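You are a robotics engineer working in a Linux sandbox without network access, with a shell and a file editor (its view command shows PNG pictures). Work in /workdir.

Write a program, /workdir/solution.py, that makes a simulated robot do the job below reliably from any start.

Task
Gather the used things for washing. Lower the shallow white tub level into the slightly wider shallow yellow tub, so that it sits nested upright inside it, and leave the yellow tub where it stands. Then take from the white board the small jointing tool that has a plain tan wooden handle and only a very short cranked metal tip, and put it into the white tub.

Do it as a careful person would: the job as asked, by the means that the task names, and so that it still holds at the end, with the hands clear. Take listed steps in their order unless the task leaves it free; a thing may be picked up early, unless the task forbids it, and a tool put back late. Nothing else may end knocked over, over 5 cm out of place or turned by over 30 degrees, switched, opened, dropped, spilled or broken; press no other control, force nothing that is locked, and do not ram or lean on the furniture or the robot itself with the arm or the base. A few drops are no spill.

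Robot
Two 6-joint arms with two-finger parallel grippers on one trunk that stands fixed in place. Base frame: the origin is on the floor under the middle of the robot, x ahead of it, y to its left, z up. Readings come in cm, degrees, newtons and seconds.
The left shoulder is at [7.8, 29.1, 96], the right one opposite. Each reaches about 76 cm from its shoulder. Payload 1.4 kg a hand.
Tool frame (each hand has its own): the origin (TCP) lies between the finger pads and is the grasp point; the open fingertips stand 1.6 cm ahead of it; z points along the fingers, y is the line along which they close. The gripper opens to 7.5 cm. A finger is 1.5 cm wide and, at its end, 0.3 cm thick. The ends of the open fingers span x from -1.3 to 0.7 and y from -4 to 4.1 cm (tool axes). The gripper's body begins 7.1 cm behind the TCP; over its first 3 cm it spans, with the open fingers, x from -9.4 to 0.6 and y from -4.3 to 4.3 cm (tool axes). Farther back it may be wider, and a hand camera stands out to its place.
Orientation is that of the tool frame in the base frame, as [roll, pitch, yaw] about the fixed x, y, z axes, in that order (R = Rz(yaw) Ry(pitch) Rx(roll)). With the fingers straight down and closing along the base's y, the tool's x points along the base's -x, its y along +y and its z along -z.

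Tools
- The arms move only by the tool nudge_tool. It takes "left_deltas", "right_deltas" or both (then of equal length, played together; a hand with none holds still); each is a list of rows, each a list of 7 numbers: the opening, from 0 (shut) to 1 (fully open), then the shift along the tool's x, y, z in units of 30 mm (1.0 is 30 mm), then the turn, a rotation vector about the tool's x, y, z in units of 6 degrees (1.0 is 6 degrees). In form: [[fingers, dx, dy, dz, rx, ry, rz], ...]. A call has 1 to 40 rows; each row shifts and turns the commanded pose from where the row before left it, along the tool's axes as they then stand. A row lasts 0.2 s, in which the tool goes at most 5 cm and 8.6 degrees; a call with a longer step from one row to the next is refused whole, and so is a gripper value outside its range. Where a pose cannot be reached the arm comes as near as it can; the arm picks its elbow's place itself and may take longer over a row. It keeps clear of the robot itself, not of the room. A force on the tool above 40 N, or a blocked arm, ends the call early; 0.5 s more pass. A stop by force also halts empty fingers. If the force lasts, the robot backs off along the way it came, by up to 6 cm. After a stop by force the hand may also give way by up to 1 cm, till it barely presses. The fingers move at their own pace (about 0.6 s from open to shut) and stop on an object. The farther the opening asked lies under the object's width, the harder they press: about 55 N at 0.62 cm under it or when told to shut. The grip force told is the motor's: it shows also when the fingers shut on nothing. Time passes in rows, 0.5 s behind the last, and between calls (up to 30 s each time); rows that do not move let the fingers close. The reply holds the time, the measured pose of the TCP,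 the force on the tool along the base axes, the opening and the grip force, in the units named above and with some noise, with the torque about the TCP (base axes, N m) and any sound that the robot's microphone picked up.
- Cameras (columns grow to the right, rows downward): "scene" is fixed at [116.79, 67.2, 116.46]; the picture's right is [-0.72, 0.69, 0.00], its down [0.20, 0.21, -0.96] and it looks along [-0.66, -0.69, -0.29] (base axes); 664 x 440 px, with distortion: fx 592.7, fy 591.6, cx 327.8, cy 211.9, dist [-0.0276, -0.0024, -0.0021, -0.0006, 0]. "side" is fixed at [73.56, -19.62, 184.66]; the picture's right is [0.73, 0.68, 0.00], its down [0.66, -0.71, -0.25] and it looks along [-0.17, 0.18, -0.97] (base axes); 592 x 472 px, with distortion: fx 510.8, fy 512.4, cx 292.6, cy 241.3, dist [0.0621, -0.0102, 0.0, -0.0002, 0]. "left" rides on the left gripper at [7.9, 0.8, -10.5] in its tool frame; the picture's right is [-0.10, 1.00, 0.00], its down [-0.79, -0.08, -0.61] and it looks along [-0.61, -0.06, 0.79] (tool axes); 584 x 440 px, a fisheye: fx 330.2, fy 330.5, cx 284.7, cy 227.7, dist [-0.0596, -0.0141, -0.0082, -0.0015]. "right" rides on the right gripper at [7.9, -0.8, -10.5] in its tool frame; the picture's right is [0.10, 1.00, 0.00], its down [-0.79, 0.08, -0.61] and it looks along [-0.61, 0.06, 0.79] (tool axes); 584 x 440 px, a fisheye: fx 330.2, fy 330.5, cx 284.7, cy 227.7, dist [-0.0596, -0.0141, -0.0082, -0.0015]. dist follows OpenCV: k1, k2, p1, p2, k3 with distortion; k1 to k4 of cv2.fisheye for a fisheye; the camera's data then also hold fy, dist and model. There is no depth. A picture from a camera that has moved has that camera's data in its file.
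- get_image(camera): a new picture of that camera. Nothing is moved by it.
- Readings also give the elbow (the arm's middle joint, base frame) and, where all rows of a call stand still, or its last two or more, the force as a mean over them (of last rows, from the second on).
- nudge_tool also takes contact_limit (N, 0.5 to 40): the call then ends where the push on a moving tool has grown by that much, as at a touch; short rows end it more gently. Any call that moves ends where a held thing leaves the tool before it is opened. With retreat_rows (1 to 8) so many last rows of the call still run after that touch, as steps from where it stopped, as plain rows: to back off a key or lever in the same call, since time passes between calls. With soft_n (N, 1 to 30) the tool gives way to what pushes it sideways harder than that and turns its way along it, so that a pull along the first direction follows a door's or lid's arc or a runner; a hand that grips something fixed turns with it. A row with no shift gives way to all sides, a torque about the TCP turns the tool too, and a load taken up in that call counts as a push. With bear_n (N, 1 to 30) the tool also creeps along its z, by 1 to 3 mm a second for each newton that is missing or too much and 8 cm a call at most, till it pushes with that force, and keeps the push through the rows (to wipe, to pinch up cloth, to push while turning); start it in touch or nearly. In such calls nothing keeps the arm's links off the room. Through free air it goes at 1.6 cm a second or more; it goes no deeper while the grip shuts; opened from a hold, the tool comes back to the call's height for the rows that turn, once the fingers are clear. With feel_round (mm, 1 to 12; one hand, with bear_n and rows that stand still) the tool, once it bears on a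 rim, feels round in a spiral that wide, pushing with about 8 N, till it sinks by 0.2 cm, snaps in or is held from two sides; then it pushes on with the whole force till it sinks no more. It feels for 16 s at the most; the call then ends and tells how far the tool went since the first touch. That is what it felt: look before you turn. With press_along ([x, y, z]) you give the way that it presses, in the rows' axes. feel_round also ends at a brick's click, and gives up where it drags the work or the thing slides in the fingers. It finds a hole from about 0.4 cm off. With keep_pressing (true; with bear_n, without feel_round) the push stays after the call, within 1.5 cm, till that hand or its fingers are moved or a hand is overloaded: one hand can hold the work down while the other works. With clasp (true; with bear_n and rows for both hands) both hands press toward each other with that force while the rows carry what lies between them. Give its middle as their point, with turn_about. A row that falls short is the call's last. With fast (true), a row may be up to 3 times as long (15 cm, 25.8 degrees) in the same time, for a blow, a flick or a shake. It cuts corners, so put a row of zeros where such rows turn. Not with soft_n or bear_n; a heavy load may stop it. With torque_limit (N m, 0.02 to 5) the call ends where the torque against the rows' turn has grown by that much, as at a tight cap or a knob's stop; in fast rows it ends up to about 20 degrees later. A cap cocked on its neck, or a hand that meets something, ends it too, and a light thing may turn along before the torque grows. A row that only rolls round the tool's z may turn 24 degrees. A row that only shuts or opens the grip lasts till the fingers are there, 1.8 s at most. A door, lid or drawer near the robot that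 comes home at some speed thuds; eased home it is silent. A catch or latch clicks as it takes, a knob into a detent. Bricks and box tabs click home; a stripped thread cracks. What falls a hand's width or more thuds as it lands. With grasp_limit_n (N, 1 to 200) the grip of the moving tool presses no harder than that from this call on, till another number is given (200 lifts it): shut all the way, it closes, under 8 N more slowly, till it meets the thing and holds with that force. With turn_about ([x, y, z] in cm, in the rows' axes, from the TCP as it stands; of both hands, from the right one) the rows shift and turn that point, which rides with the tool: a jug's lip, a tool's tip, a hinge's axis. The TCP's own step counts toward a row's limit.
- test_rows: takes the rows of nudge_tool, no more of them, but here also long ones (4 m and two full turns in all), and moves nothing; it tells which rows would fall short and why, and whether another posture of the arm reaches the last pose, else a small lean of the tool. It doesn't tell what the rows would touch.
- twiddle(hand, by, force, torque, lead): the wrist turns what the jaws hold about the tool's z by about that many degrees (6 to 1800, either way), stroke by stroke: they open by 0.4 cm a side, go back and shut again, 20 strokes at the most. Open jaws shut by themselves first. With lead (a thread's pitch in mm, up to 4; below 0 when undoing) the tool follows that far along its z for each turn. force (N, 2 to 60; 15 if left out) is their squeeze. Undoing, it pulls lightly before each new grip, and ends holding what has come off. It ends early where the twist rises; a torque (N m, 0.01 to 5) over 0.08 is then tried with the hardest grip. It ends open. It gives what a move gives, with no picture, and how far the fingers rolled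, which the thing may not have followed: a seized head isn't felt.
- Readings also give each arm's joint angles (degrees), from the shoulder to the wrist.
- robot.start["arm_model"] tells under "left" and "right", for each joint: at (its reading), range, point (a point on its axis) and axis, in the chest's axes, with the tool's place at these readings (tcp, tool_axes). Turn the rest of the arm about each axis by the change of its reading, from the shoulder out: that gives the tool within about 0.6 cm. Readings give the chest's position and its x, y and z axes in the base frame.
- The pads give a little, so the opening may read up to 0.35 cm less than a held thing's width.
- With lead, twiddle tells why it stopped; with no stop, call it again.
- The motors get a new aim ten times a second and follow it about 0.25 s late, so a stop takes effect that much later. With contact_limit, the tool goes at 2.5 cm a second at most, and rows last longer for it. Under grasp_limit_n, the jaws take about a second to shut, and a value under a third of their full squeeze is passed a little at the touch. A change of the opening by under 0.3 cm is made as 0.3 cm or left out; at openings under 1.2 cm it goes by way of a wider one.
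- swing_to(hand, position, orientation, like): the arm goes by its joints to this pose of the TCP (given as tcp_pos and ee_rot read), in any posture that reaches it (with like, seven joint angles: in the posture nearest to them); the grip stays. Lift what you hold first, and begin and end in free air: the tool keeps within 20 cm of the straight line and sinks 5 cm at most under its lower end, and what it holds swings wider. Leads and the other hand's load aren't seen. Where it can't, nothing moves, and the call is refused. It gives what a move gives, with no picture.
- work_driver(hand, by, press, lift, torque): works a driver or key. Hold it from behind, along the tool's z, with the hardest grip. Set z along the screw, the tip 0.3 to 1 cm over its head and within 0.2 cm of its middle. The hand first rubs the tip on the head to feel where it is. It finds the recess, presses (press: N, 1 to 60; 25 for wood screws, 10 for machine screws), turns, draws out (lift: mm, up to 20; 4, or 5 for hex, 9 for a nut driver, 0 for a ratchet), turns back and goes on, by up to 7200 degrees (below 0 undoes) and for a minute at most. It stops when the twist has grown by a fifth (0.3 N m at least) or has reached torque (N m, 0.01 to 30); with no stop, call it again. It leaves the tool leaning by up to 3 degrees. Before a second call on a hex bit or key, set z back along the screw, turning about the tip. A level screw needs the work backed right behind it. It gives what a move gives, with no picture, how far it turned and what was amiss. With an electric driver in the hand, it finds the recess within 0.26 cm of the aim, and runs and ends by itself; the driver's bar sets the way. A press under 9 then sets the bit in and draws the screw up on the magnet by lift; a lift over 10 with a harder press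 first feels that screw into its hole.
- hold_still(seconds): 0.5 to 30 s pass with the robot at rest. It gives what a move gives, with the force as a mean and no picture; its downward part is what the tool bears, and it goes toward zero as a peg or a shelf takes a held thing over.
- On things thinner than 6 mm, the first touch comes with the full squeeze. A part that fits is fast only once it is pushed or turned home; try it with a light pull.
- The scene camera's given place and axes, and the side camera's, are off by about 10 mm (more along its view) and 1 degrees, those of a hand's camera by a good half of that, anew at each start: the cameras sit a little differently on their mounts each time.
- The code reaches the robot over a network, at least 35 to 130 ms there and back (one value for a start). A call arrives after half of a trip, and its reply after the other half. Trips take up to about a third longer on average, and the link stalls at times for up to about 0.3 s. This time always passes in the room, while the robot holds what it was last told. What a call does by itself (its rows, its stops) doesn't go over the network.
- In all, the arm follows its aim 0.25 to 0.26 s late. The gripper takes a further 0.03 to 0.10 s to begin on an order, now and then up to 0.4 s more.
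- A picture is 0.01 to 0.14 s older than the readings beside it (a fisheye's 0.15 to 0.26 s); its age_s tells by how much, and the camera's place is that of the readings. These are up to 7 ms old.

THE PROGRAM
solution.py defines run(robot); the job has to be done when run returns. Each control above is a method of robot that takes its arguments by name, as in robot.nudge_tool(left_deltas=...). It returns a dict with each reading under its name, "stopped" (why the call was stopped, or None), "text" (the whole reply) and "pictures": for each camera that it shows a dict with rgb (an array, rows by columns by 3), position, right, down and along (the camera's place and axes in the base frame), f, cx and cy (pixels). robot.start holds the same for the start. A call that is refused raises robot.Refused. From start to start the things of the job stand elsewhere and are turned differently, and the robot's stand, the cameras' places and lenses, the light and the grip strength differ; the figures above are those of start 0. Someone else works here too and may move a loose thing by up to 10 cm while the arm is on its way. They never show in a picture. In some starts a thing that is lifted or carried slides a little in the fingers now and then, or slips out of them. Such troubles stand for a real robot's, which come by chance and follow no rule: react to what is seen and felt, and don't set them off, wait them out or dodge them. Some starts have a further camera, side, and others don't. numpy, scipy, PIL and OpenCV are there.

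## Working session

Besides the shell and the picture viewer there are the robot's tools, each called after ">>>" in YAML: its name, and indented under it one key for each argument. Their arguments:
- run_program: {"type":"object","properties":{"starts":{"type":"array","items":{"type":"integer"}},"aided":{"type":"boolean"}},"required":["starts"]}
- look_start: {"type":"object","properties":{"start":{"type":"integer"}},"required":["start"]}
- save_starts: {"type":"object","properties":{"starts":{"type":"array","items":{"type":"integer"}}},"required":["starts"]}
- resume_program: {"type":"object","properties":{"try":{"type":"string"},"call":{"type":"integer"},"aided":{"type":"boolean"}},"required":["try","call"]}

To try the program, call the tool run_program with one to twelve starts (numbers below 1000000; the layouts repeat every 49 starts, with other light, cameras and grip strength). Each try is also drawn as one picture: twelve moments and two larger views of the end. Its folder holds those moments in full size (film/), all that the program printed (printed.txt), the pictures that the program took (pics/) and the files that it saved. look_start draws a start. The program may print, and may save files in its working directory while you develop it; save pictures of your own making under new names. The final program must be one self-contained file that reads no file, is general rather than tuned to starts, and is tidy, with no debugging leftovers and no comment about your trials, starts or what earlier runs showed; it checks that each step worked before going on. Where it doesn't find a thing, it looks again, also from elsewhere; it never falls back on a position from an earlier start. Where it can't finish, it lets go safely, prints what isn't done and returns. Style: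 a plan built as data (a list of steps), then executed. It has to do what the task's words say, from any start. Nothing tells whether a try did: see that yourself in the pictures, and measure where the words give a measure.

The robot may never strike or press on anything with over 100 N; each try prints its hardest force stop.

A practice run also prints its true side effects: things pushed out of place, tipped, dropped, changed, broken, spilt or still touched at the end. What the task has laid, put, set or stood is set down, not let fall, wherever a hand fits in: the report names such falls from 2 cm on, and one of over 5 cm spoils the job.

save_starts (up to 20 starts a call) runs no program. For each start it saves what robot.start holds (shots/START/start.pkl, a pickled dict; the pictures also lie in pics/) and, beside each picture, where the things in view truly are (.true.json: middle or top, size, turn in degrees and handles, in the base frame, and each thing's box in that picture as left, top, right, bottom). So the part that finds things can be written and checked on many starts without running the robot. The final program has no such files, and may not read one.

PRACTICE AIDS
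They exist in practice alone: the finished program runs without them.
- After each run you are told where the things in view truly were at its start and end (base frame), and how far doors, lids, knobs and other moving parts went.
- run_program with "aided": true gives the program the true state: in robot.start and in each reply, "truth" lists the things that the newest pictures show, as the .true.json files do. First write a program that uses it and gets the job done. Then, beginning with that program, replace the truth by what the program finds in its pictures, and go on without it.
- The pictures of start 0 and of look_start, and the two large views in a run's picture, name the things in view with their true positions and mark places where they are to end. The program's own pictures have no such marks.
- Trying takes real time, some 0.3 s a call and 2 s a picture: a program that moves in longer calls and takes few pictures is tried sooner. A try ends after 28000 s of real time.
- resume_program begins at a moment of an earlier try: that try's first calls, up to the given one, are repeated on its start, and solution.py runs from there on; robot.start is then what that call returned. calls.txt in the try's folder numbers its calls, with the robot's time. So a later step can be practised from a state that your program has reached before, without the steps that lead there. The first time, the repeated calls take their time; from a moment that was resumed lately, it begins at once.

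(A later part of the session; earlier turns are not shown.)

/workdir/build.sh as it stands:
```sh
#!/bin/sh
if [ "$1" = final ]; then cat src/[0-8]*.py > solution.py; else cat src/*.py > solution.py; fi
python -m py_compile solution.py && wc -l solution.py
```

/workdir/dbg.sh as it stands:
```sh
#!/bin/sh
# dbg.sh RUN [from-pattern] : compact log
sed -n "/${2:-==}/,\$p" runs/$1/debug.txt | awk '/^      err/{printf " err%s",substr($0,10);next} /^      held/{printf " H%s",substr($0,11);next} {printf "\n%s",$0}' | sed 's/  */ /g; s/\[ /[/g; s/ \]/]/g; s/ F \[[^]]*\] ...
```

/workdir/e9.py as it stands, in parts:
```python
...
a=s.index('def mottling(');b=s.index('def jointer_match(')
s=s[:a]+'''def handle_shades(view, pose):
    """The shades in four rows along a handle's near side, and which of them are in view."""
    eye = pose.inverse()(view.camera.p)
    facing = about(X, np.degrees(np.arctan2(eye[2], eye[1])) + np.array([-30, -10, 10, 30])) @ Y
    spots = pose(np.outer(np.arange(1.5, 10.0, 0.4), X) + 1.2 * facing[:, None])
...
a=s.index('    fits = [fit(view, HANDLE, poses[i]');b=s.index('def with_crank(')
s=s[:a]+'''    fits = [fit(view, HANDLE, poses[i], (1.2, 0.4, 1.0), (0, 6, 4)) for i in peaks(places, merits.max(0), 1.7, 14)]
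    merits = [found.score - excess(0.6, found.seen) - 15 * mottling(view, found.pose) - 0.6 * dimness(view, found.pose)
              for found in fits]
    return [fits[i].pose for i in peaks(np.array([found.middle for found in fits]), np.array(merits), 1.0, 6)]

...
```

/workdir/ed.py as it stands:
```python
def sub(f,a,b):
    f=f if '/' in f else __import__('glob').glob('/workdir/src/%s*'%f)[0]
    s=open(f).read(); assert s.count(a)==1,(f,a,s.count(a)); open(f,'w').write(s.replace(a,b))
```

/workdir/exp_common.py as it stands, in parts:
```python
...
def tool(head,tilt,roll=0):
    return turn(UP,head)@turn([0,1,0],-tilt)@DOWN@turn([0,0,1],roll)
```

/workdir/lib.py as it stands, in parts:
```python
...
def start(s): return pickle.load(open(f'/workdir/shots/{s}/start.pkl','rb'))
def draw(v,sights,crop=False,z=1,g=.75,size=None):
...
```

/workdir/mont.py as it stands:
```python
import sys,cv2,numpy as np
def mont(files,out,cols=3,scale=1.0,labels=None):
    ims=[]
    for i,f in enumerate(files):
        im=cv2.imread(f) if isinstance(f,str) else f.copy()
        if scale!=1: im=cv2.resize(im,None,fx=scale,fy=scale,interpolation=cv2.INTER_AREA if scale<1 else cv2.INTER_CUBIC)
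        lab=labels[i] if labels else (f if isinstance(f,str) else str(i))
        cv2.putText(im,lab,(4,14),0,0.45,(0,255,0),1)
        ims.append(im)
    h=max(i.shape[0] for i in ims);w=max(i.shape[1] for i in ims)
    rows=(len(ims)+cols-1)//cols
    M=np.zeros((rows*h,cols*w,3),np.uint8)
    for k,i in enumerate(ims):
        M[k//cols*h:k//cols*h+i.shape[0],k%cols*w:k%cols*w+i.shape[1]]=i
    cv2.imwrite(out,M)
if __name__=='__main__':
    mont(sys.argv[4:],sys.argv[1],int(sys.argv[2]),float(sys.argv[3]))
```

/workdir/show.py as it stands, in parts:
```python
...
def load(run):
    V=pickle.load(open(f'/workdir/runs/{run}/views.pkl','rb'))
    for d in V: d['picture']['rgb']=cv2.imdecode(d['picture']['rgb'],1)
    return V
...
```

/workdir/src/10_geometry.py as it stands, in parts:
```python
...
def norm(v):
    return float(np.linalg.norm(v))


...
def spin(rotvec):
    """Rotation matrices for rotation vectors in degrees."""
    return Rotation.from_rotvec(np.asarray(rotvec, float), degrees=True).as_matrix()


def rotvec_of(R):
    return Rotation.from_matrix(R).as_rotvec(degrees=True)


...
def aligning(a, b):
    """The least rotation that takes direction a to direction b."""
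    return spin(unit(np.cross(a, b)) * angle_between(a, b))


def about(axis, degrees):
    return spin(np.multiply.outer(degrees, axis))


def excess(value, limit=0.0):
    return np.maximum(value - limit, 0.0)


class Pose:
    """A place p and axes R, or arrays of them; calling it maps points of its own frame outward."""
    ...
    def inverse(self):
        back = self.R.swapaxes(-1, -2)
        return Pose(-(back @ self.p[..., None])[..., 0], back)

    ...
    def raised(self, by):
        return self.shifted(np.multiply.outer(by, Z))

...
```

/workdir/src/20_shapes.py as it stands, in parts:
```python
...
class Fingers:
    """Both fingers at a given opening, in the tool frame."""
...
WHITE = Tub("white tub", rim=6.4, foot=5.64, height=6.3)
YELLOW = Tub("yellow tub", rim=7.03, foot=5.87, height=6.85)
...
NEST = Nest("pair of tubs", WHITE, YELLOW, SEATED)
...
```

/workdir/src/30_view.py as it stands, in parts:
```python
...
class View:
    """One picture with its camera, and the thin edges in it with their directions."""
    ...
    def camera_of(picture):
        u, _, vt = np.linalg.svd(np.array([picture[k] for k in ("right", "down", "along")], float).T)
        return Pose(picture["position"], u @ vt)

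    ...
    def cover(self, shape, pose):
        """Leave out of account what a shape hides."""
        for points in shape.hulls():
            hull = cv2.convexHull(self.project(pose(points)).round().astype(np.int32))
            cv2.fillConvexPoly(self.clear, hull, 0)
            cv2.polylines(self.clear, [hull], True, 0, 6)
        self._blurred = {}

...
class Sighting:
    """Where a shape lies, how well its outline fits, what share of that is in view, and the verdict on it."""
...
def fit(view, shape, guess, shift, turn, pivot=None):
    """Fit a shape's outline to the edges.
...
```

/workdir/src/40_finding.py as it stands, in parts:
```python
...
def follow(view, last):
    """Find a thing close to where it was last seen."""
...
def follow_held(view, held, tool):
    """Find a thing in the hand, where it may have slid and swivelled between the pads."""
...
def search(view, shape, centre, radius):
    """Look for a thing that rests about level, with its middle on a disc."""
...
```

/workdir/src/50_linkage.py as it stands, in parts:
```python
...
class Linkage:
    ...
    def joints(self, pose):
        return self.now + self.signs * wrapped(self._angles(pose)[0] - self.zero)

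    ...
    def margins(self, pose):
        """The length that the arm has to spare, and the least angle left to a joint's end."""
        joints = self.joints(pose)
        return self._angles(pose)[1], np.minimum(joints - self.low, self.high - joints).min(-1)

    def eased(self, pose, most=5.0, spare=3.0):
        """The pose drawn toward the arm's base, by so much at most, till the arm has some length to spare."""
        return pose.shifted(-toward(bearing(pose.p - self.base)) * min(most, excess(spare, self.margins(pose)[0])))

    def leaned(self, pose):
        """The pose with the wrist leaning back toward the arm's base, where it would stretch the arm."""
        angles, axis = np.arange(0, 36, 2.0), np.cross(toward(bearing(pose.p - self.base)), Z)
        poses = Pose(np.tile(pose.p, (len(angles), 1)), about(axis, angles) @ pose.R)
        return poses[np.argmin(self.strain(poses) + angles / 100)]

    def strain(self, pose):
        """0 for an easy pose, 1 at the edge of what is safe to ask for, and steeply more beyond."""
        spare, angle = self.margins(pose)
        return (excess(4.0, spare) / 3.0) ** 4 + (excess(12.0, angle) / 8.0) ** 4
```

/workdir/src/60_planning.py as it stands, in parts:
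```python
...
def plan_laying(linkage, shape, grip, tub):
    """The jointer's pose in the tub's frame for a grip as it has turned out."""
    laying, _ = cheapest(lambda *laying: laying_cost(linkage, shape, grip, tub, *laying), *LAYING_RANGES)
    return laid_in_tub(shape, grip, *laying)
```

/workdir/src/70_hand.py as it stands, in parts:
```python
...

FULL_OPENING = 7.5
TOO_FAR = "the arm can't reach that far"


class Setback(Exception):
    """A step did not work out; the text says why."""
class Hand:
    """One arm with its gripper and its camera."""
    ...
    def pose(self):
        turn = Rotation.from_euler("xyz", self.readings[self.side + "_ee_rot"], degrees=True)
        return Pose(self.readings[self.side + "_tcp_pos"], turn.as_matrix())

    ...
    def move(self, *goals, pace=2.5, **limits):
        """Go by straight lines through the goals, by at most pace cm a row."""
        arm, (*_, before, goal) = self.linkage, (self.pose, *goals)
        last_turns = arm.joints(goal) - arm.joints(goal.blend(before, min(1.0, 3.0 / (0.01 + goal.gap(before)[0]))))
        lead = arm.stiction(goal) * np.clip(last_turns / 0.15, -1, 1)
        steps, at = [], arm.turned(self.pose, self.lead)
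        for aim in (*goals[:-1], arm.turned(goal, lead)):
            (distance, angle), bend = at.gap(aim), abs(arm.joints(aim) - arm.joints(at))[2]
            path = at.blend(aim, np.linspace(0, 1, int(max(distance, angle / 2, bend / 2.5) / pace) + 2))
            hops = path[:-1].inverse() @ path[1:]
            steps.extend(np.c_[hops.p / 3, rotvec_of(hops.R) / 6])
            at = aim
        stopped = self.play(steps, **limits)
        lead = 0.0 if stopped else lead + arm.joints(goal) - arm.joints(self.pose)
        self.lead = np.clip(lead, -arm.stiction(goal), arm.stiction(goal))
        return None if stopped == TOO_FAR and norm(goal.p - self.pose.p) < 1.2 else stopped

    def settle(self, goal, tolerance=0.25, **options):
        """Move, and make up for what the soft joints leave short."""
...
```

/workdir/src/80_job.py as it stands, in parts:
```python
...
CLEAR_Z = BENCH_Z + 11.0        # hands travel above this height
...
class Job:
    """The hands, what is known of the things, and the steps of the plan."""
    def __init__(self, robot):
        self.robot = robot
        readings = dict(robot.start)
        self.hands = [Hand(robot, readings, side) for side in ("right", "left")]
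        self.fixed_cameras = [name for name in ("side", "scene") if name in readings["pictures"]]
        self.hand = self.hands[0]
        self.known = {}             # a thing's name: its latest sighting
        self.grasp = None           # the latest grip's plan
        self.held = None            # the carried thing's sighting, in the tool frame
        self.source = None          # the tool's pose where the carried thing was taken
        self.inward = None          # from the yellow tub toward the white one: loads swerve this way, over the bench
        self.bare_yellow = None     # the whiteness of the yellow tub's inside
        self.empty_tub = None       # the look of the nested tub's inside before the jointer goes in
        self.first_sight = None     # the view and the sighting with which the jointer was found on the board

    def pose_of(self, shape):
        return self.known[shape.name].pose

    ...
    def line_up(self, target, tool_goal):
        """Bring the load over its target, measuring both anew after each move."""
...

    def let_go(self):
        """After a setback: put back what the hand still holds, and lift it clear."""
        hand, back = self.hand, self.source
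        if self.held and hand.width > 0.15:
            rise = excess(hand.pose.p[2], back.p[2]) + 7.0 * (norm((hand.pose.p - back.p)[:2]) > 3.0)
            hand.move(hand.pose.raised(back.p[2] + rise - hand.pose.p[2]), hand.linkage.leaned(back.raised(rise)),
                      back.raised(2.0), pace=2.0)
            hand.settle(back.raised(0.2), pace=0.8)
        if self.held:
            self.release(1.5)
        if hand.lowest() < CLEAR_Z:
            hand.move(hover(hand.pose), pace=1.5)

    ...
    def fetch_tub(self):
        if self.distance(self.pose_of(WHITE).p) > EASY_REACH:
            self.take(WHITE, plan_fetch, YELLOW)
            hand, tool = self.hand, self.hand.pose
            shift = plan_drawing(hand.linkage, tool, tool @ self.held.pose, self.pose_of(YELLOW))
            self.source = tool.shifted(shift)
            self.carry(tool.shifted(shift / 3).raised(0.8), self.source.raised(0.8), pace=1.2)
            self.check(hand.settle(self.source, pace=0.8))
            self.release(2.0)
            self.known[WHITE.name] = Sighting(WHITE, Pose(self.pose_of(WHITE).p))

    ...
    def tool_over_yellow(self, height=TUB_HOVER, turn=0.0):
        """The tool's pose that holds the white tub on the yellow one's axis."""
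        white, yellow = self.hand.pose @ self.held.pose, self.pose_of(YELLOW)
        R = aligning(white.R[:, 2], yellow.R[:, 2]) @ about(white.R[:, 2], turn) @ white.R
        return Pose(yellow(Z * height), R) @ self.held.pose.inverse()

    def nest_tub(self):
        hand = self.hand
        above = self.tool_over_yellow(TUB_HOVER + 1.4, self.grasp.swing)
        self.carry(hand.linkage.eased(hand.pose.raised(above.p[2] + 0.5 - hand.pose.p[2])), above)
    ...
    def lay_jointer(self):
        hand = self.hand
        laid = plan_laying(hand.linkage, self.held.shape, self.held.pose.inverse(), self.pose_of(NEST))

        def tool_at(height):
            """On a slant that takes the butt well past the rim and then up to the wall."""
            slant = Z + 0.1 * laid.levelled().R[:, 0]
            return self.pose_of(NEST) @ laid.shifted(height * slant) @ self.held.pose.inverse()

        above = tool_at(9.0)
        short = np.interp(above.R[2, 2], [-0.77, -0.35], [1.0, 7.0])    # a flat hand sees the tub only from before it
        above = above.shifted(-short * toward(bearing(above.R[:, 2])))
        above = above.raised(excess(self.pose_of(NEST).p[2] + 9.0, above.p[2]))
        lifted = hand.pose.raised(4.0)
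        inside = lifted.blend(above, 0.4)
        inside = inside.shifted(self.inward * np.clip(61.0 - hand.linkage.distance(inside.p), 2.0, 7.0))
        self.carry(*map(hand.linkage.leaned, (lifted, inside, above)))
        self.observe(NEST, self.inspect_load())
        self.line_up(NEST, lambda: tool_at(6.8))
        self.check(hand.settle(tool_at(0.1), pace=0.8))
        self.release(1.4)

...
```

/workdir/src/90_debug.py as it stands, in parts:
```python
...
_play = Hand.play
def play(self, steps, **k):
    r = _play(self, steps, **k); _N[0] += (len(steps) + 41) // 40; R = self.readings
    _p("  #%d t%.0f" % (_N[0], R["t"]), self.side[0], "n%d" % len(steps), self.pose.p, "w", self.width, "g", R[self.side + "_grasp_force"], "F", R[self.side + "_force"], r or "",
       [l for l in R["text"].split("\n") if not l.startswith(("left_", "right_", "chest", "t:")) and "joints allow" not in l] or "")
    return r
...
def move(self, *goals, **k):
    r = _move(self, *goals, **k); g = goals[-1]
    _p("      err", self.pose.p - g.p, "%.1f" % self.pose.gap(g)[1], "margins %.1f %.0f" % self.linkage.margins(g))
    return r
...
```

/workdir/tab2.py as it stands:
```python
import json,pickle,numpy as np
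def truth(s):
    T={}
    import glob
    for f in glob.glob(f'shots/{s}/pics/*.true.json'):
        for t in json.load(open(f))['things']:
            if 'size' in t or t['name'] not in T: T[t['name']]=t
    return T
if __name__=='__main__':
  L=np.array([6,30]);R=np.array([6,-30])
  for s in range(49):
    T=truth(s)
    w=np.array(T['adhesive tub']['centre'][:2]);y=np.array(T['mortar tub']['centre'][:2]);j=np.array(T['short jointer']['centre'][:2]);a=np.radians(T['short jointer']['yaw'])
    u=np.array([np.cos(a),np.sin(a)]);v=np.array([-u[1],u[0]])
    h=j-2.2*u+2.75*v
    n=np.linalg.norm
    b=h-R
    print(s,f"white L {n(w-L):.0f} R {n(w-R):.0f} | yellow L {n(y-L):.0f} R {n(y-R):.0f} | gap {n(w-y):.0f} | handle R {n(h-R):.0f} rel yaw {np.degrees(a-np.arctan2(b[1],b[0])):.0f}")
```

```bash
cd /workdir && cat runs/044_start2039/pics/033_left.json; echo; cat runs/044_start2039/pics/000_left.json; echo; ls runs/044_start2039; ./dbg.sh 045_start2039 "== find the tubs" 200 | sed -n 1,42p
```

```text
{"position": [41.49, 11.88, 98.89], "right": [0.6735, 0.7283, -0.1263], "down": [0.4843, -0.3057, 0.8197], "along": [0.5584, -0.6132, -0.5587], "f": 330.2, "cx": 284.7, "cy": 227.7, "fy": 330.5, "dist": [-0.0596, -0.0141, -0.0082, -0.0015], "model": "fisheye", "age_s": 0.159}
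{"position": [16.51, 49.28, 112.04], "right": [0.109, 0.994, 0.0123], "down": [0.7876, -0.0938, 0.609], "along": [0.6065, -0.0567, -0.7931], "f": 330.2, "cx": 284.7, "cy": 227.7, "fy": 330.5, "dist": [-0.0596, -0.0141, -0.0082, -0.0015], "model": "fisheye", "age_s": 0.183}
calls.txt
film
film.png
pics
printed.txt
solution.py

== find the tubs
 v2 yellow tub OK of 5 like 0.79 sc 0.86 seen 1.00 [45.2 -2.4 85.2] [0 0 -0] col 0.74
 plan 0.0 [9.8 25.1 0]
 plan 0.1 [14 25.4 -0.3]
 #4 t14 r n16 [41.2 -4.2 95.5] w 7.5 g 0.1 err [-0 -0.2 0.4] 1.0 m 3.4 14
 v4 yellow tub OK of 5 like 0.70 sc 0.77 seen 1.00 [45.4 -1.1 83.1] [1 1 -0] col 0.50
 v2 white tub OK of 5 like 0.73 sc 0.80 seen 1.00 [57.5 25.2 84.4] [1 -4 0] col 1.21
 plan 2.1 [40.6 31.9 1.2]
 plan 0.1 [14.7 25.5 -0.3]
 #6 t22 r n16 [25.4 -45.9 102] w 7.5 g 0.2 err [0.2 0.2 -0] 0.4 m 12.1 8
 #7 t26 l n14 [52.4 25 93.8] w 7.5 g 0.1 err [-0.2 0.1 -0] 0.2 m 3.1 20
 v5 white tub OK of 5 like 0.67 sc 0.74 seen 0.93 [60.1 26.2 84.2] [-3 -7 -0] col 1.10
== draw the white tub within easy reach
== pick up the white tub
 plan 169.4 [-0.3 52 20 -5.7 36.1]
 plan 0.0 [-0.7 26 -0.1 -7.7 -38.5]
 #9 t30 l n6 [52.6 20.2 93.1] w 7.5 g 0.0 err [0.2 0.1 -0.4] 0.5 m 7.0 40
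 v6 white tub OK of 3 like 0.78 sc 0.78 seen 0.99 [59.5 25.4 84.2] [-4 -7 -0] col 1.19
 #11 t33 l n8 [58.8 18.5 87.2] w 4.5 g 0.0 err [0.3 -0 0.3] 0.5 m 3.7 42
 #12 t34 l n1 [58.6 18.5 86.9] w 4.5 g 0.2 err [0.2 -0 0] 0.1 m 3.7 42
 v7 white tub OK of 3 like 0.75 sc 0.75 seen 0.87 [59.1 25.7 83.5] [-4 -7 -0] col 1.12
 #14 t36 l n2 [57.9 18.9 86.1] w 4.5 g 0.2 err [-0.1 0.1 -0.1] 0.3 m 4.4 44
 v8 white tub OK of 3 like 0.80 sc 0.80 seen 0.94 [59 25.9 83.5] [-4 -7 -0] col 1.10
 #16 t39 l n6 [58 19.8 83] w 4.5 g 0.0 err [-0.1 0.1 0] 0.3 m 5.5 51
 v9 white tub OK of 3 like 0.74 sc 0.74 seen 0.90 [58.5 26.3 83.3] [-4 -8 -0] col 1.06
 #18 t42 l n2 [58 19.8 82.9] w 0.6 g 56.9 
 #19 t43 l n3 [57.8 19.8 85.5] w 0.6 g 56.7 err [-0.3 0 -0.4] 0.8 m 4.9 46
 v10 white tub OK of 3 like 0.79 sc 0.79 seen 0.81 [59 25.7 86.4] [-0 -6 -2] col 1.10 H [-0.2 6.1 0.6] [-13 -159 -15]
== lower it into the yellow tub
 #21 t49 l n19 [41.1 -5.7 91.5] w 0.6 g 57.1 err [-0.3 0 -0.3] 0.7 m 1.7 20
 v11 white tub OK of 3 like 0.73 sc 0.73 seen 0.82 [45.3 -1.3 92.2] [1 2 -33] col 1.02 H [-0.2 6.1 0.6] [-13 -159 -15]
 v11 yellow tub OK of 3 like 0.80 sc 0.80 seen 0.49 [45 -4.8 84.5] [-7 -4 0] col -1.00
 #23 t53 l n6 [40.2 -8.2 91.5] w 0.6 g 56.7 err [-0.1 0.1 -0.4] 0.8 m 4.2 36
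 #24 t54 l n1 [40.4 -8.2 92] w 0.6 g 56.8 err [0 0 0.1] 0.4 m 4.2 36
 v12 white tub OK of 3 like 0.72 sc 0.72 seen 0.82 [44.5 -3.8 92.5] [-6 -6 -33] col 1.04 H [-0.2 6.1 0.6] [-13 -159 -15]
 v12 yellow tub OK of 3 like 0.82 sc 0.82 seen 0.42 [44.8 -4.7 84.6] [-8 -4 -0] col -1.00
 #26 t57 l n1 [40 -8.2 92.2] w 0.6 g 57.3 err [-0 -0 0.2] 0.5 m 4.6 38
 v13 white tub OK of 3 like 0.70 sc 0.70 seen 0.82 [44.2 -3.7 92.6] [-7 -6 -33] col 1.02 H [-0.2 6.1 0.6] [-13 -159 -15]
 v13 yellow tub OK of 3 like 0.79 sc 0.79 seen 0.44 [44.7 -4.8 84.7] [-8 -4 -0] col -1.00
 #28 t62 l n12 [40.4 -8.9 86.3] w 0.6 g 57.2 err [-0.1 0.1 -0.1] 0.1 m 5.8 48
 #29 t63 l n2 [40.4 -9 86.4] w 1.6 g 0.0 
```

>>> save_starts:
  starts: [2039]

```text
shots/2039: start.pkl, pics/000_scene.true.json, pics/000_right.true.json, pics/000_left.true.json, pics/000_side.true.json
```

```bash
cd /workdir && cat > r1.py <<'E'
from lib import *
np.set_printoptions(precision=1,suppress=True,linewidth=200)
S=start(2039)
def pic(n):
    d=json.load(open(f'runs/044_start2039/pics/{n}.json')); d['rgb']=cv2.imread(f'runs/044_start2039/pics/{n}.png')[...,::-1].copy(); return d
H={s:Hand(None,dict(S),s) for s in ('left','right')}
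nom={s:H[s].pose.inverse()@View.camera_of(S['pictures'][s]) for s in H}
print({s:H[s].mount_score for s in H})
def look(n,w):
    s=n.split('_')[1];p=pic(n);tool=View.camera_of(p)@nom[s].inverse()
    v=View(p,tool@H[s].mount);v.cover(Fingers(w),tool);return v,tool
def pr(t,f): print(t,f and ('%.2f %.2f seen %.2f'%(f.merit,f.score,f.seen),f.middle,rotvec_of(f.pose.R).round(0)))
v,t=look('007_right',7.5);Yl=search(v,YELLOW,np.array([45.2,-2.4,83.05]),12.);pr('yellow',Yl)
v,t=look('011_left',7.5);W=search(v,WHITE,np.array([57.5,25.2,82.5]),12.);pr('white',W)
for n,w in (('014_left',7.5),('016_left',4.5),('021_left',4.5),('026_left',4.5)):
    v,t=look(n,w);W=follow(v,W);pr(n,W);print(t.p)
held=Sighting(WHITE,t.inverse()@W.pose)
for n in ('030_left','033_left'):
    v,t=look(n,.6);W=follow_held(v,held,t);pr(n,W);held=Sighting(WHITE,t.inverse()@W.pose);print(t.p,held.middle)
v.cover(WHITE,W.pose)
if __name__=='__main__':
    f=follow(v,Yl);pr('follow',f)
    r=search(v,YELLOW,Yl.middle,15.);pr('search',r)
    g=fit(v,YELLOW,Pose([45,-4.8,84.5],spin([-7,-4,0])),.4,(1.5,1.5,0));pr('true',g)
    cv2.imwrite('my/m.png',draw(v,[f,r,g],z=2))
E
OMP_NUM_THREADS=1 python r1.py
```

```text
{'left': 0.6745291562166504, 'right': 0.6143617882603465}
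yellow ('0.69 0.76 seen 1.00', array([45.5, -1. , 83.1]), array([1., 1., 0.]))
white ('0.67 0.74 seen 0.93', array([60.1, 26.2, 84.2]), array([-3., -7., -0.]))
014_left ('0.81 0.81 seen 0.99', array([59.9, 27.5, 84.9]), array([-2., -8.,  0.]))
[53.7 33.1 92.8]
016_left ('0.81 0.81 seen 0.95', array([59.6, 27.7, 84.1]), array([-2., -7.,  0.]))
[59.9 34.1 87.1]
021_left ('0.84 0.84 seen 0.94', array([59.4, 27.7, 84.1]), array([-2., -8.,  0.]))
[59.6 34.7 86.6]
026_left ('0.82 0.82 seen 0.88', array([59. , 27.6, 84. ]), array([-2., -8.,  0.]))
[59.6 34.  83.1]
030_left ('0.82 0.82 seen 0.77', array([59.7, 27.9, 86.9]), array([-1., -6.,  0.]))
[59.2 33.9 85.5] [-0.6 -6.1  0.1]
033_left ('0.82 0.82 seen 0.76', array([45.6, -1.3, 92.4]), array([  2.,   1., -38.]))
[48.8  3.8 91.4] [-0.6 -6.1  0.1]
follow ('0.83 0.91 seen 0.17', array([47.4, -4.7, 84.4]), array([-2.,  1.,  0.]))
search None
true ('0.00 0.08 seen 0.30', array([44.9, -4.9, 84.5]), array([-7., -4., -0.]))
```

View /workdir/my/m.png

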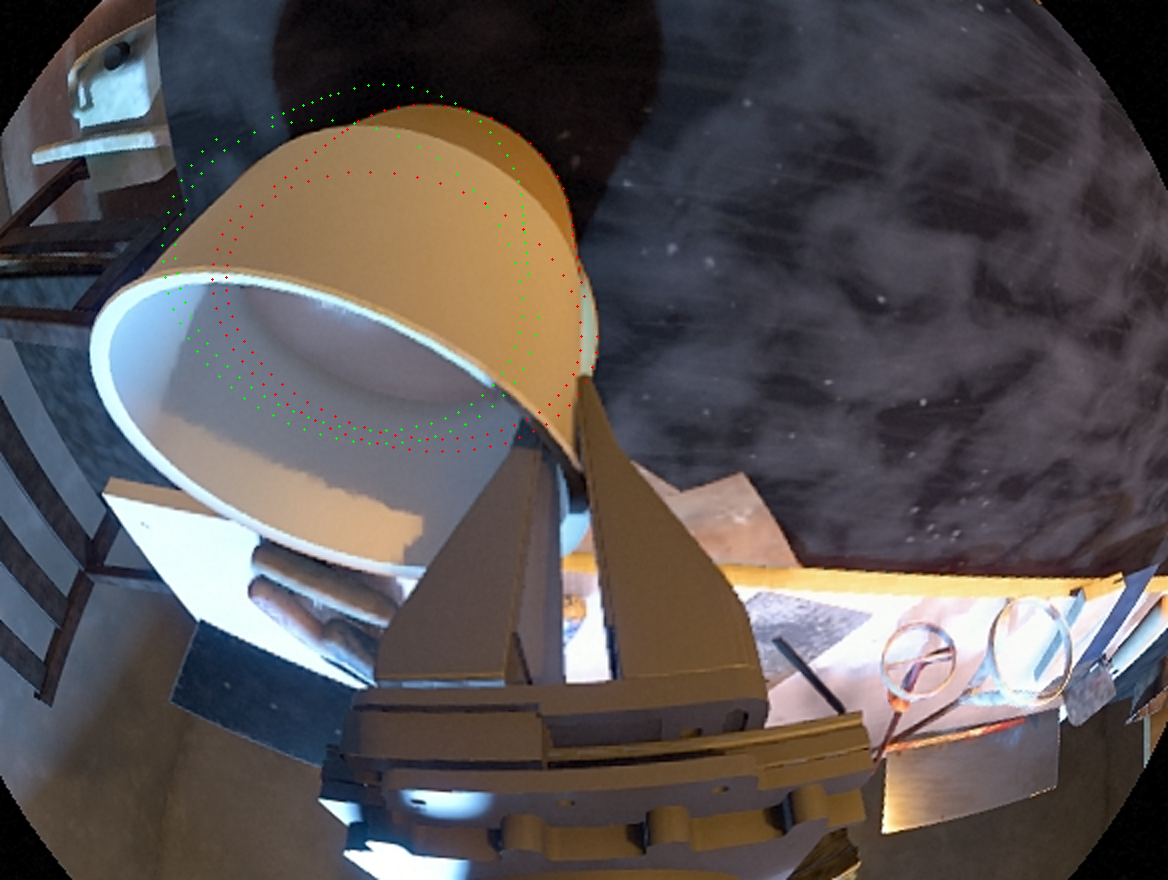

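```bash
cd /workdir && cat > solution.py <<'E'
import numpy as np, cv2
def run(robot):
    print("\n".join(l for l in robot.start["text"].split("\n") if not l.startswith(("right_","chest"))))
    for c in ("scene","left"):
        cv2.imwrite(c+"_now.png", robot.get_image(camera=c)["pictures"][c]["rgb"][...,::-1])
E
```

```text
(no output)
```

>>> resume_program:
  try: "044_start2039"
  call: 24

```text
start 2039: the program ran to its end; ended at 55 s after 2 calls; force stops 0; side effects: adhesive tub is still touched; picture: runs/047_start2039/film.png
truly, at the start (base frame, cm): adhesive tub middle [58.5, 26.8, 79.4], turned 135.0 degrees; mortar tub middle [45.7, -1.4, 79.7], turned -71.0 degrees; short jointer middle [59.5, -28.8, 79.2], turned 22.0 degrees
truly, at the end (base frame, cm): adhesive tub middle [45.0, 0.8, 87.7], turned 105.0 degrees; mortar tub middle [45.7, -1.4, 79.7], turned -71.0 degrees; short jointer middle [59.5, -28.8, 79.2], turned 22.0 degrees; tan rag middle [67.2, -5.4, 76.5], its own corners [[75.3, -0.7, 76.9], [61.1, -3.8, 76.3], [62.8, -13.5, 76.7], [65.6, 0.5, 76.3]], 62% lying open; flat jointer middle [76.3, -25.9, 79.3], turned -39.0 degrees; bucket trowel middle [86.1, -16.0, 81.6], turned 116.0 degrees; pointing jointer middle [64.3, -39.1, 79.2], turned -14.0 degrees
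truly, parts that move: safety drawer slides from 0 (shut) to 330 (open) mm: 0 at the start, 0 to 0 on the way, 0 at the end; fixings drawer slides from 0 (shut) to 330 (open) mm: 0 at the start, 0 to 0 on the way, 0 at the end
t: 54.4
left_tcp_pos: [48.68, 3.86, 91.21]
left_ee_rot: [-170.6, 16.9, 145.4]
left_force: [-12.9, 5.7, -3.7]
left_mean force: [-8.51, 4.25, -3.27]
left_torque: [-0.03, -0.11, 0.02]
left_width: 0.62
left_grasp_force: 57.1
left_joint angles: [28.3, 51.4, 0.0, 45.8, 67.0, 78.8, -6.2]
left_elbow: [25.9, 19.3, 112.51]
left joints allow a turn about the tool's z of: [110.0, -130.0]
```

>>> resume_program:
  try: "044_start2039"
  call: 26

```text
start 2039: the program ran to its end; ended at 59 s after 2 calls; force stops 1, the hardest at 40 N; side effects: adhesive tub is still touched; picture: runs/048_start2039/film.png
truly, at the start (base frame, cm): adhesive tub middle [58.5, 26.8, 79.4], turned 135.0 degrees; mortar tub middle [45.7, -1.4, 79.7], turned -71.0 degrees; short jointer middle [59.5, -28.8, 79.2], turned 22.0 degrees
truly, at the end (base frame, cm): adhesive tub middle [46.1, -1.3, 82.5], turned 107.0 degrees; mortar tub middle [45.8, -1.0, 79.7], turned -72.0 degrees; short jointer middle [59.5, -28.8, 79.2], turned 22.0 degrees; tan rag middle [67.2, -5.4, 76.5], its own corners [[75.3, -0.7, 76.9], [61.1, -3.8, 76.3], [62.8, -13.5, 76.7], [65.6, 0.5, 76.3]], 62% lying open; flat jointer middle [76.3, -25.9, 79.3], turned -39.0 degrees; bucket trowel middle [86.1, -16.0, 81.6], turned 116.0 degrees; pointing jointer middle [64.3, -39.1, 79.2], turned -14.0 degrees
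truly, parts that move: safety drawer slides from 0 (shut) to 330 (open) mm: 0 at the start, 0 to 0 on the way, 0 at the end
t: 59.0
left_tcp_pos: [51.84, 0.71, 87.64]
left_ee_rot: [-168.7, 20.7, 145.6]
left_force: [-4.5, 1.2, -6.4]
left_torque: [-0.05, -0.03, 0.0]
left_width: 0.6
left_grasp_force: 56.7
left_joint angles: [29.0, 62.8, 0.0, 33.3, 64.3, 76.8, -5.2]
left_elbow: [28.29, 17.6, 108.1]
left hand out of reach, approached as far as the arm can: row 9 (row 9: the arm can't take that pose from this posture; short by 0.3 cm and 0.0 degrees)
left joints allow a turn about the tool's z of: [110.0, -120.0]
stops so far: 1, the hardest at 40 N
stopped in row 9 (left hand): the force on the tool passed its limit at 40 N (the readings are from after the stop); the commanded pose is now the measured one
```

>>> resume_program:
  try: "044_start2039"
  call: 27

```text
start 2039: the program ran to its end; ended at 60 s after 2 calls; force stops 2, the hardest at 40 N; side effects: adhesive tub is still touched; picture: runs/049_start2039/film.png
truly, at the start (base frame, cm): adhesive tub middle [58.5, 26.8, 79.4], turned 135.0 degrees; mortar tub middle [45.7, -1.4, 79.7], turned -71.0 degrees; short jointer middle [59.5, -28.8, 79.2], turned 22.0 degrees
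truly, at the end (base frame, cm): adhesive tub middle [45.9, -1.0, 81.7], turned 111.0 degrees; mortar tub middle [45.8, -0.9, 79.7], turned -70.0 degrees; short jointer middle [59.5, -28.8, 79.2], turned 22.0 degrees; tan rag middle [67.2, -5.4, 76.5], its own corners [[75.3, -0.7, 76.9], [61.1, -3.8, 76.3], [62.8, -13.5, 76.7], [65.6, 0.5, 76.3]], 62% lying open; flat jointer middle [76.3, -25.9, 79.3], turned -39.0 degrees; bucket trowel middle [86.1, -16.0, 81.6], turned 116.0 degrees; pointing jointer middle [64.3, -39.1, 79.2], turned -14.0 degrees
truly, parts that move: safety drawer slides from 0 (shut) to 330 (open) mm: 0 at the start, 0 to 0 on the way, 0 at the end
t: 59.5
left_tcp_pos: [51.73, 0.92, 87.09]
left_ee_rot: [-168.9, 20.0, 145.8]
left_force: [-0.4, -0.9, -1.7]
left_torque: [-0.09, -0.03, -0.01]
left_width: 0.48
left_grasp_force: 56.7
left_joint angles: [28.9, 62.7, 0.0, 34.6, 63.7, 77.2, -5.1]
left_elbow: [28.29, 17.7, 108.1]
left hand out of reach, approached as far as the arm can: row 2 (row 2: the arm can't take that pose from this posture; short by 1.7 cm and 0.0 degrees)
left joints allow a turn about the tool's z of: [110.0, -120.0]
stops so far: 2, the hardest at 40 N
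stopped in row 2 (left hand): the force on the tool passed its limit at 40 N (the readings are from after the stop); the commanded pose is now the measured one
```

```bash
cd /workdir && ./build.sh && cat > g8.py <<'E'
import glob,re,sys,numpy as np
from collections import defaultdict
D=defaultdict(list)
for f in sorted(sum([glob.glob(f'runs/{a}*/debug.txt') for a in sys.argv[1:]],[])):
    step=None;m={}
    for l in open(f):
        if l.startswith('=='): step=l[3:].strip()
        r=re.search(r'err \[(.*?)\].*margins (\S+) (\S+)',l)
        if r: m.setdefault(step,[]).append((float(r[2]),float(r[3]),float(r[1].split()[2])))
    for s,v in m.items(): D[s].append((min(a[0] for a in v),min(a[1] for a in v),min(a[2] for a in v),f.split('/')[1]))
for s,v in D.items():
    v.sort()
    print(s,len(v),'spare pct',np.percentile([a[0] for a in v],[0,5,25,50]).round(1),'angle',np.percentile([a[1] for a in v],[0,5]).round(0),'sag',np.percentile([a[2] for a in v],[0,5]).round(1))
    if s.startswith(('lower','lay')): print('    ',[(a[0],a[2],a[3][4:].replace('start',''),int(a[3].split('start')[1])%49) for a in v[:14]])
E
python g8.py 031 032 033 039 04[0-5]
```

```text
1574 solution.py
clear the view 97 spare pct [12.1 12.1 12.1 12.1] angle [8. 8.] sag [-0.5 -0.4]
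find the tubs 97 spare pct [2.6 2.6 2.8 2.9] angle [8. 8.] sag [-0.9 -0.3]
pick up the white tub 97 spare pct [1.6 2.3 3.  3.5] angle [40. 44.] sag [-1.3 -1.1]
lower it into the yellow tub 97 spare pct [0.8 1.4 1.8 3.6] angle [18. 30.] sag [-1.3 -0.8]
     [(0.8, -0.7, '1002', 22), (1.0, -0.6, '268', 23), (1.0, -0.4, '562', 23), (1.2, -0.4, '1150', 23), (1.2, -0.3, '1101', 23), (1.4, -0.2, '516', 26), (1.4, -0.2, '1104', 26), (1.4, -0.3, '1029', 0), (1.5, -0.5, '1010', 30), (1.5, -0.1, '565', 26), (1.5, -0.9, '660', 23), (1.5, -0.4, '856', 23), (1.6, -0.4, '320', 26), (1.6, -1.3, '758', 23)]
see that it is nested 97 spare pct [2.8 2.8 3.2 4.5] angle [8. 8.] sag [-0.8 -0.4]
find the jointer 96 spare pct [2.5 2.6 2.7 2.9] angle [8. 8.] sag [-1.9 -1. ]
pick up the jointer 96 spare pct [-0.3  1.   2.6  3.3] angle [ 8. 25.] sag [-4.3 -3.4]
lay it into the white tub 95 spare pct [ 0.7  1.5  6.1 18.9] angle [ 9. 10.] sag [-6.5 -3.6]
     [(0.7, -1.0, '547', 8), (0.8, -0.9, '531', 41), (1.1, -0.5, '1040', 11), (1.3, -4.3, '1001', 21), (1.4, -0.5, '1037', 8), (1.6, -6.5, '1018', 38), (1.6, -0.5, '905', 23), (1.9, -5.7, '1015', 35), (1.9, -0.6, '1017', 37), (2.0, -1.1, '596', 8), (2.5, -0.7, '580', 41), (2.6, -0.1, '1032', 3), (3.0, -1.3, '1021', 41), (3.1, -3.3, '1047', 18)]
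see that it lies in the tub 95 spare pct [2.8 2.8 3.2 4.2] angle [8. 8.] sag [-0.8 -0.5]
draw the white tub within easy reach 11 spare pct [1.8 1.8 2.1 2.2] angle [42. 42.] sag [-1.7 -1.4]
```

```bash
cd /workdir && grep -n "limits\|\*\*options" src/[0-8]*.py | cut -c1-140; cat > r2.py <<'E'
from r1 import *
L=H['left'].linkage
print('range',L.low,L.high,L.links)
f=follow(v,Yl)
def over(y,h=8.,turn=0.):
    R=aligning(W.pose.R[:,2],y.R[:,2])@about(W.pose.R[:,2],turn)@W.pose.R
    return Pose(y(Z*h),R)@held.pose.inverse()
g=over(f.pose);print('goal',g.p,L.margins(g),L.joints(g))
for turn in (-40,-20,20,40): print(turn,np.round(L.margins(over(f.pose,8.,turn)),1))
prior=Sighting(YELLOW,Pose(Yl.pose.p,spin(about(Z,-38)@np.array([-2.,-8,0]))))
f2=follow(v,prior);pr('tilted prior',f2);print(L.margins(over(f2.pose)))
for p,r in (([48.68,3.86,91.21],[-170.6,16.9,145.4]),([51.84,0.71,87.64],[-168.7,20.7,145.6])):
    P=Pose(p,Rotation.from_euler('xyz',r,degrees=True).as_matrix());print(L.joints(P),L.margins(P))
import re
E0=[];E1=[];D=[]
for fn in glob.glob('runs/03[1-9]*/debug.txt')+glob.glob('runs/04*/debug.txt'):
    t=open(fn).read()
    if 'SETBACK' in t.split('== see that it is nested')[0] or '== lower it' not in t: continue
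    a,b=t.split('== lower it')[:2];b=b.split('==')[0]
    def fits(s,name): return [(np.array(m[1].split(),float),np.array(m[2].split(),float),float(m[0])) for m in re.findall(name+r' OK of \d+ like \S+ score \S+ seen (\S+) \[(.*?)\] \[(.*?)\]',s)]
    y0=fits(a,'yellow tub')[-1];w=fits(a,'white tub')[-2];w1=fits(a,'white tub')[-1];w2=fits(b,'white tub')[-1];y=fits(b,'yellow tub')[-1]
    if y[2]<0.35: continue
    sw=w2[1][2]-w1[1][2]
    E0.append(norm((y[1]-y0[1])[:2]));E1.append(norm((y[1]-about(Z,sw)@w[1])[:2]));D.append(y[0]-y0[0])
print(len(E0),np.percentile(E0,[50,90,100]),np.percentile(E1,[50,90,100]),np.percentile(np.linalg.norm(np.array(D)[:,:2],axis=1),[50,90,100]))
E
OMP_NUM_THREADS=1 python r2.py | tail -12
```

```text
src/70_hand.py:31:    def play(self, steps, **limits):
src/70_hand.py:35:            reply = self.robot.nudge_tool(**{self.side + "_deltas": rows[first:first + 40]}, **limits)
src/70_hand.py:41:    def move(self, *goals, pace=2.5, **limits):
src/70_hand.py:53:        stopped = self.play(steps, **limits)
src/70_hand.py:58:    def settle(self, goal, tolerance=0.25, **options):
src/70_hand.py:61:            stopped = self.move(goal, **options)
[48.8  3.8 91.4] [-0.6 -6.1  0.1]
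range [-148.  -88.    2.  -88.    2. -118.] [173. 118. 175.  88. 178. 118.] [26.4 25.2  7.4]
goal [50.8  0.7 91. ] (np.float64(-0.29366305049514096), np.float64(8.376515764373693)) [29.  68.8 13.8 79.6 75.3 -4.2]
-40 [-7.5 -0.9]
-20 [-3.9  4.5]
20 [ 3.  30.2]
40 [ 5.5 36.6]
tilted prior ('0.83 0.91 seen 0.17', array([46.8, -4. , 85. ]), array([-7., -5., -0.]))
(np.float64(4.280264797273155), np.float64(38.01177621627468))
[28.3 51.5 45.8 66.9 78.8 -6.1] (np.float64(2.0003595808068013), np.float64(21.05157199404354))
[29.  62.9 33.2 64.4 76.8 -5.2] (np.float64(0.7382702268190187), np.float64(23.645727359430936))
67 [ 2.2  4.3 10.3] [1.3 1.8 3.6] [1.3 1.9 3.8]
```

```bash
cd /workdir && python - <<'E'
from ed import sub
sub('70', 'def play(self, steps, **limits):', 'def play(self, steps):')
sub('70', 'rows[first:first + 40]}, **limits)', 'rows[first:first + 40]})')
sub('70', '''    def move(self, *goals, pace=2.5, **limits):
        """Go by straight lines through the goals, by at most pace cm a row."""
        arm, (*_, before, goal) = self.linkage, (self.pose, *goals)
''', '''    def move(self, *goals, pace=2.5):
        """Go by straight lines through the goals, by at most pace cm a row. Returns why it fell short, if it did."""
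        arm, wanted = self.linkage, goals[-1]
        goals = [arm.eased(goal, spare=LEAST_SPARE) for goal in goals]
        *_, before, goal = self.pose, *goals
''')
sub('70', 'stopped = self.play(steps, **limits)', 'stopped = self.play(steps)')
sub('70', '''        return None if stopped == TOO_FAR and norm(goal.p - self.pose.p) < 1.2 else stopped
''', '''        if stopped and stopped != TOO_FAR:
            return stopped
        return TOO_FAR if norm(wanted.p - (self.pose if stopped else goal).p) > 1.2 else None
''')
sub('70', '''    def settle(self, goal, tolerance=0.25, **options):''', '''    def settle(self, goal, tolerance=0.25, pace=0.8):''')
sub('70', 'self.move(goal, **options)', 'self.move(goal, pace=pace)')
sub('70', '''FULL_OPENING = 7.5
''', '''FULL_OPENING = 7.5
LEAST_SPARE = 0.6       # an arm that is stretched more than this sags
''')
sub('80', '''    def let_go(self):
        """After a setback: put back what the hand still holds, and lift it clear."""
        hand, back = self.hand, self.source
        if self.held and hand.width > 0.15:
            rise = excess(hand.pose.p[2], back.p[2]) + 7.0 * (norm((hand.pose.p - back.p)[:2]) > 3.0)
            hand.move(hand.pose.raised(back.p[2] + rise - hand.pose.p[2]), hand.linkage.leaned(back.raised(rise)),
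                      back.raised(2.0), pace=2.0)
            hand.settle(back.raised(0.2), pace=0.8)
''', '''    def carry_back(self):
        """Lift the load over the tubs and bring it to where it was taken. False if it doesn't get there."""
        hand, here, back = self.hand, self.hand.pose, self.source
        if norm((here.p - back.p)[:2]) > 3.0:
            top = max(here.p[2], CLEAR_Z + 7.5)
            hand.move(here.raised(top - here.p[2]), pace=2.0)
            if hand.pose.p[2] > top - 2.0:
                hand.move(hand.linkage.leaned(back.raised(top - back.p[2])), back.raised(2.0), pace=2.0)
        return norm((hand.pose.p - back.p)[:2]) <= 3.0

    def let_go(self):
        """After a setback: put back what the hand still holds, and lift the hand clear."""
        hand = self.hand
        if self.held and any(hand.width > 0.15 and self.carry_back() for _ in range(3)):
            hand.settle(self.source.raised(0.2))
''')
sub('80', '''        """The tool's pose that holds the white tub on the yellow one's axis."""
        white, yellow = self.hand.pose @ self.held.pose, self.pose_of(YELLOW)
        R = aligning(white.R[:, 2], yellow.R[:, 2]) @ about(white.R[:, 2], turn) @ white.R
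        return Pose(yellow(Z * height), R) @ self.held.pose.inverse()

    def nest_tub(self):
        hand = self.hand
''', '''        """The tool's pose that holds the white tub on the yellow one's axis, turned further if that eases the arm."""
        white, yellow = self.hand.pose @ self.held.pose, self.pose_of(YELLOW)
        further = np.arange(-40, 41, 4.0)
        R = aligning(white.R[:, 2], yellow.R[:, 2]) @ about(white.R[:, 2], turn + further) @ white.R
        tools = Pose(yellow(Z * height), R) @ self.held.pose.inverse()
        return tools[np.argmin(self.hand.linkage.strain(tools) + abs(further) / 40)]

    def nest_tub(self):
        hand = self.hand
        upright = about(Z, self.grasp.swing) @ self.pose_of(WHITE).R      # as this hand's camera has it
        self.known[YELLOW.name] = Sighting(YELLOW, Pose(self.pose_of(YELLOW).p, upright))
''')
sub('80', '''        hand = self.hand
        laid = plan_laying(hand.linkage, self.held.shape, self.held.pose.inverse(), self.pose_of(NEST))

        def tool_at(height):''', '''        def planned():
            return plan_laying(hand.linkage, self.held.shape, self.held.pose.inverse(), self.pose_of(NEST))

        def tool_at(height):''')
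sub('80', '''        above = tool_at(9.0)
''', '''        hand = self.hand
        laid = planned()
        above = tool_at(9.0)
''')
sub('80', '''        self.line_up(NEST, lambda: tool_at(6.8))
''', '''        if hand.linkage.strain(tool_at(6.8)) > 1.0:
            laid = planned()
        self.line_up(NEST, lambda: tool_at(6.8))
''')
E
sed -i 's/, pace=0.8))$/))/; s/\(settle(.*\), pace=0.8)$/\1)/' src/80_job.py; grep -n "settle(" src/80_job.py; sed -i 's/def play(self, steps, \*\*k)/def play(self, steps, **k)/' src/90_debug.py; ./build.sh
cat > r3.py <<'E'
from lib import *
R=about(Z,np.arange(3.)); P=Pose([1,2,3],R)@Pose([1,0,0],about(X,10)); print(P.p.shape,P.R.shape,P[1].p)
E
python r3.py
```

```text
167:                self.check(hand.settle(goal, pace=pace))
214:            self.check(self.hand.settle(tool_goal(), pace=1.2))
238:            hand.settle(self.source.raised(0.2))
265:            self.check(hand.settle(self.source))
297:        self.check(hand.settle(self.tool_over_yellow(height), 0.4, pace=0.6))
309:            hand.settle(seat.raised(0.4), 0.4)
355:        self.check(hand.settle(tool_at(0.1)))
1594 solution.py
(3, 3) (3, 3, 3) [1.9998477  2.01745241 3.        ]
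```

```bash
cd /workdir && cat > x_back.py <<'E'

_release = Job.release; _once = set()
def release(self, play):
    if play in (1.0, 1.4) and play not in _once:
        _once.add(play); raise Setback("practice stop inside the tub")
    return _release(self, play)
Job.release = release
E
./build.sh && cat x_back.py >> solution.py
```

```text
1594 solution.py
```

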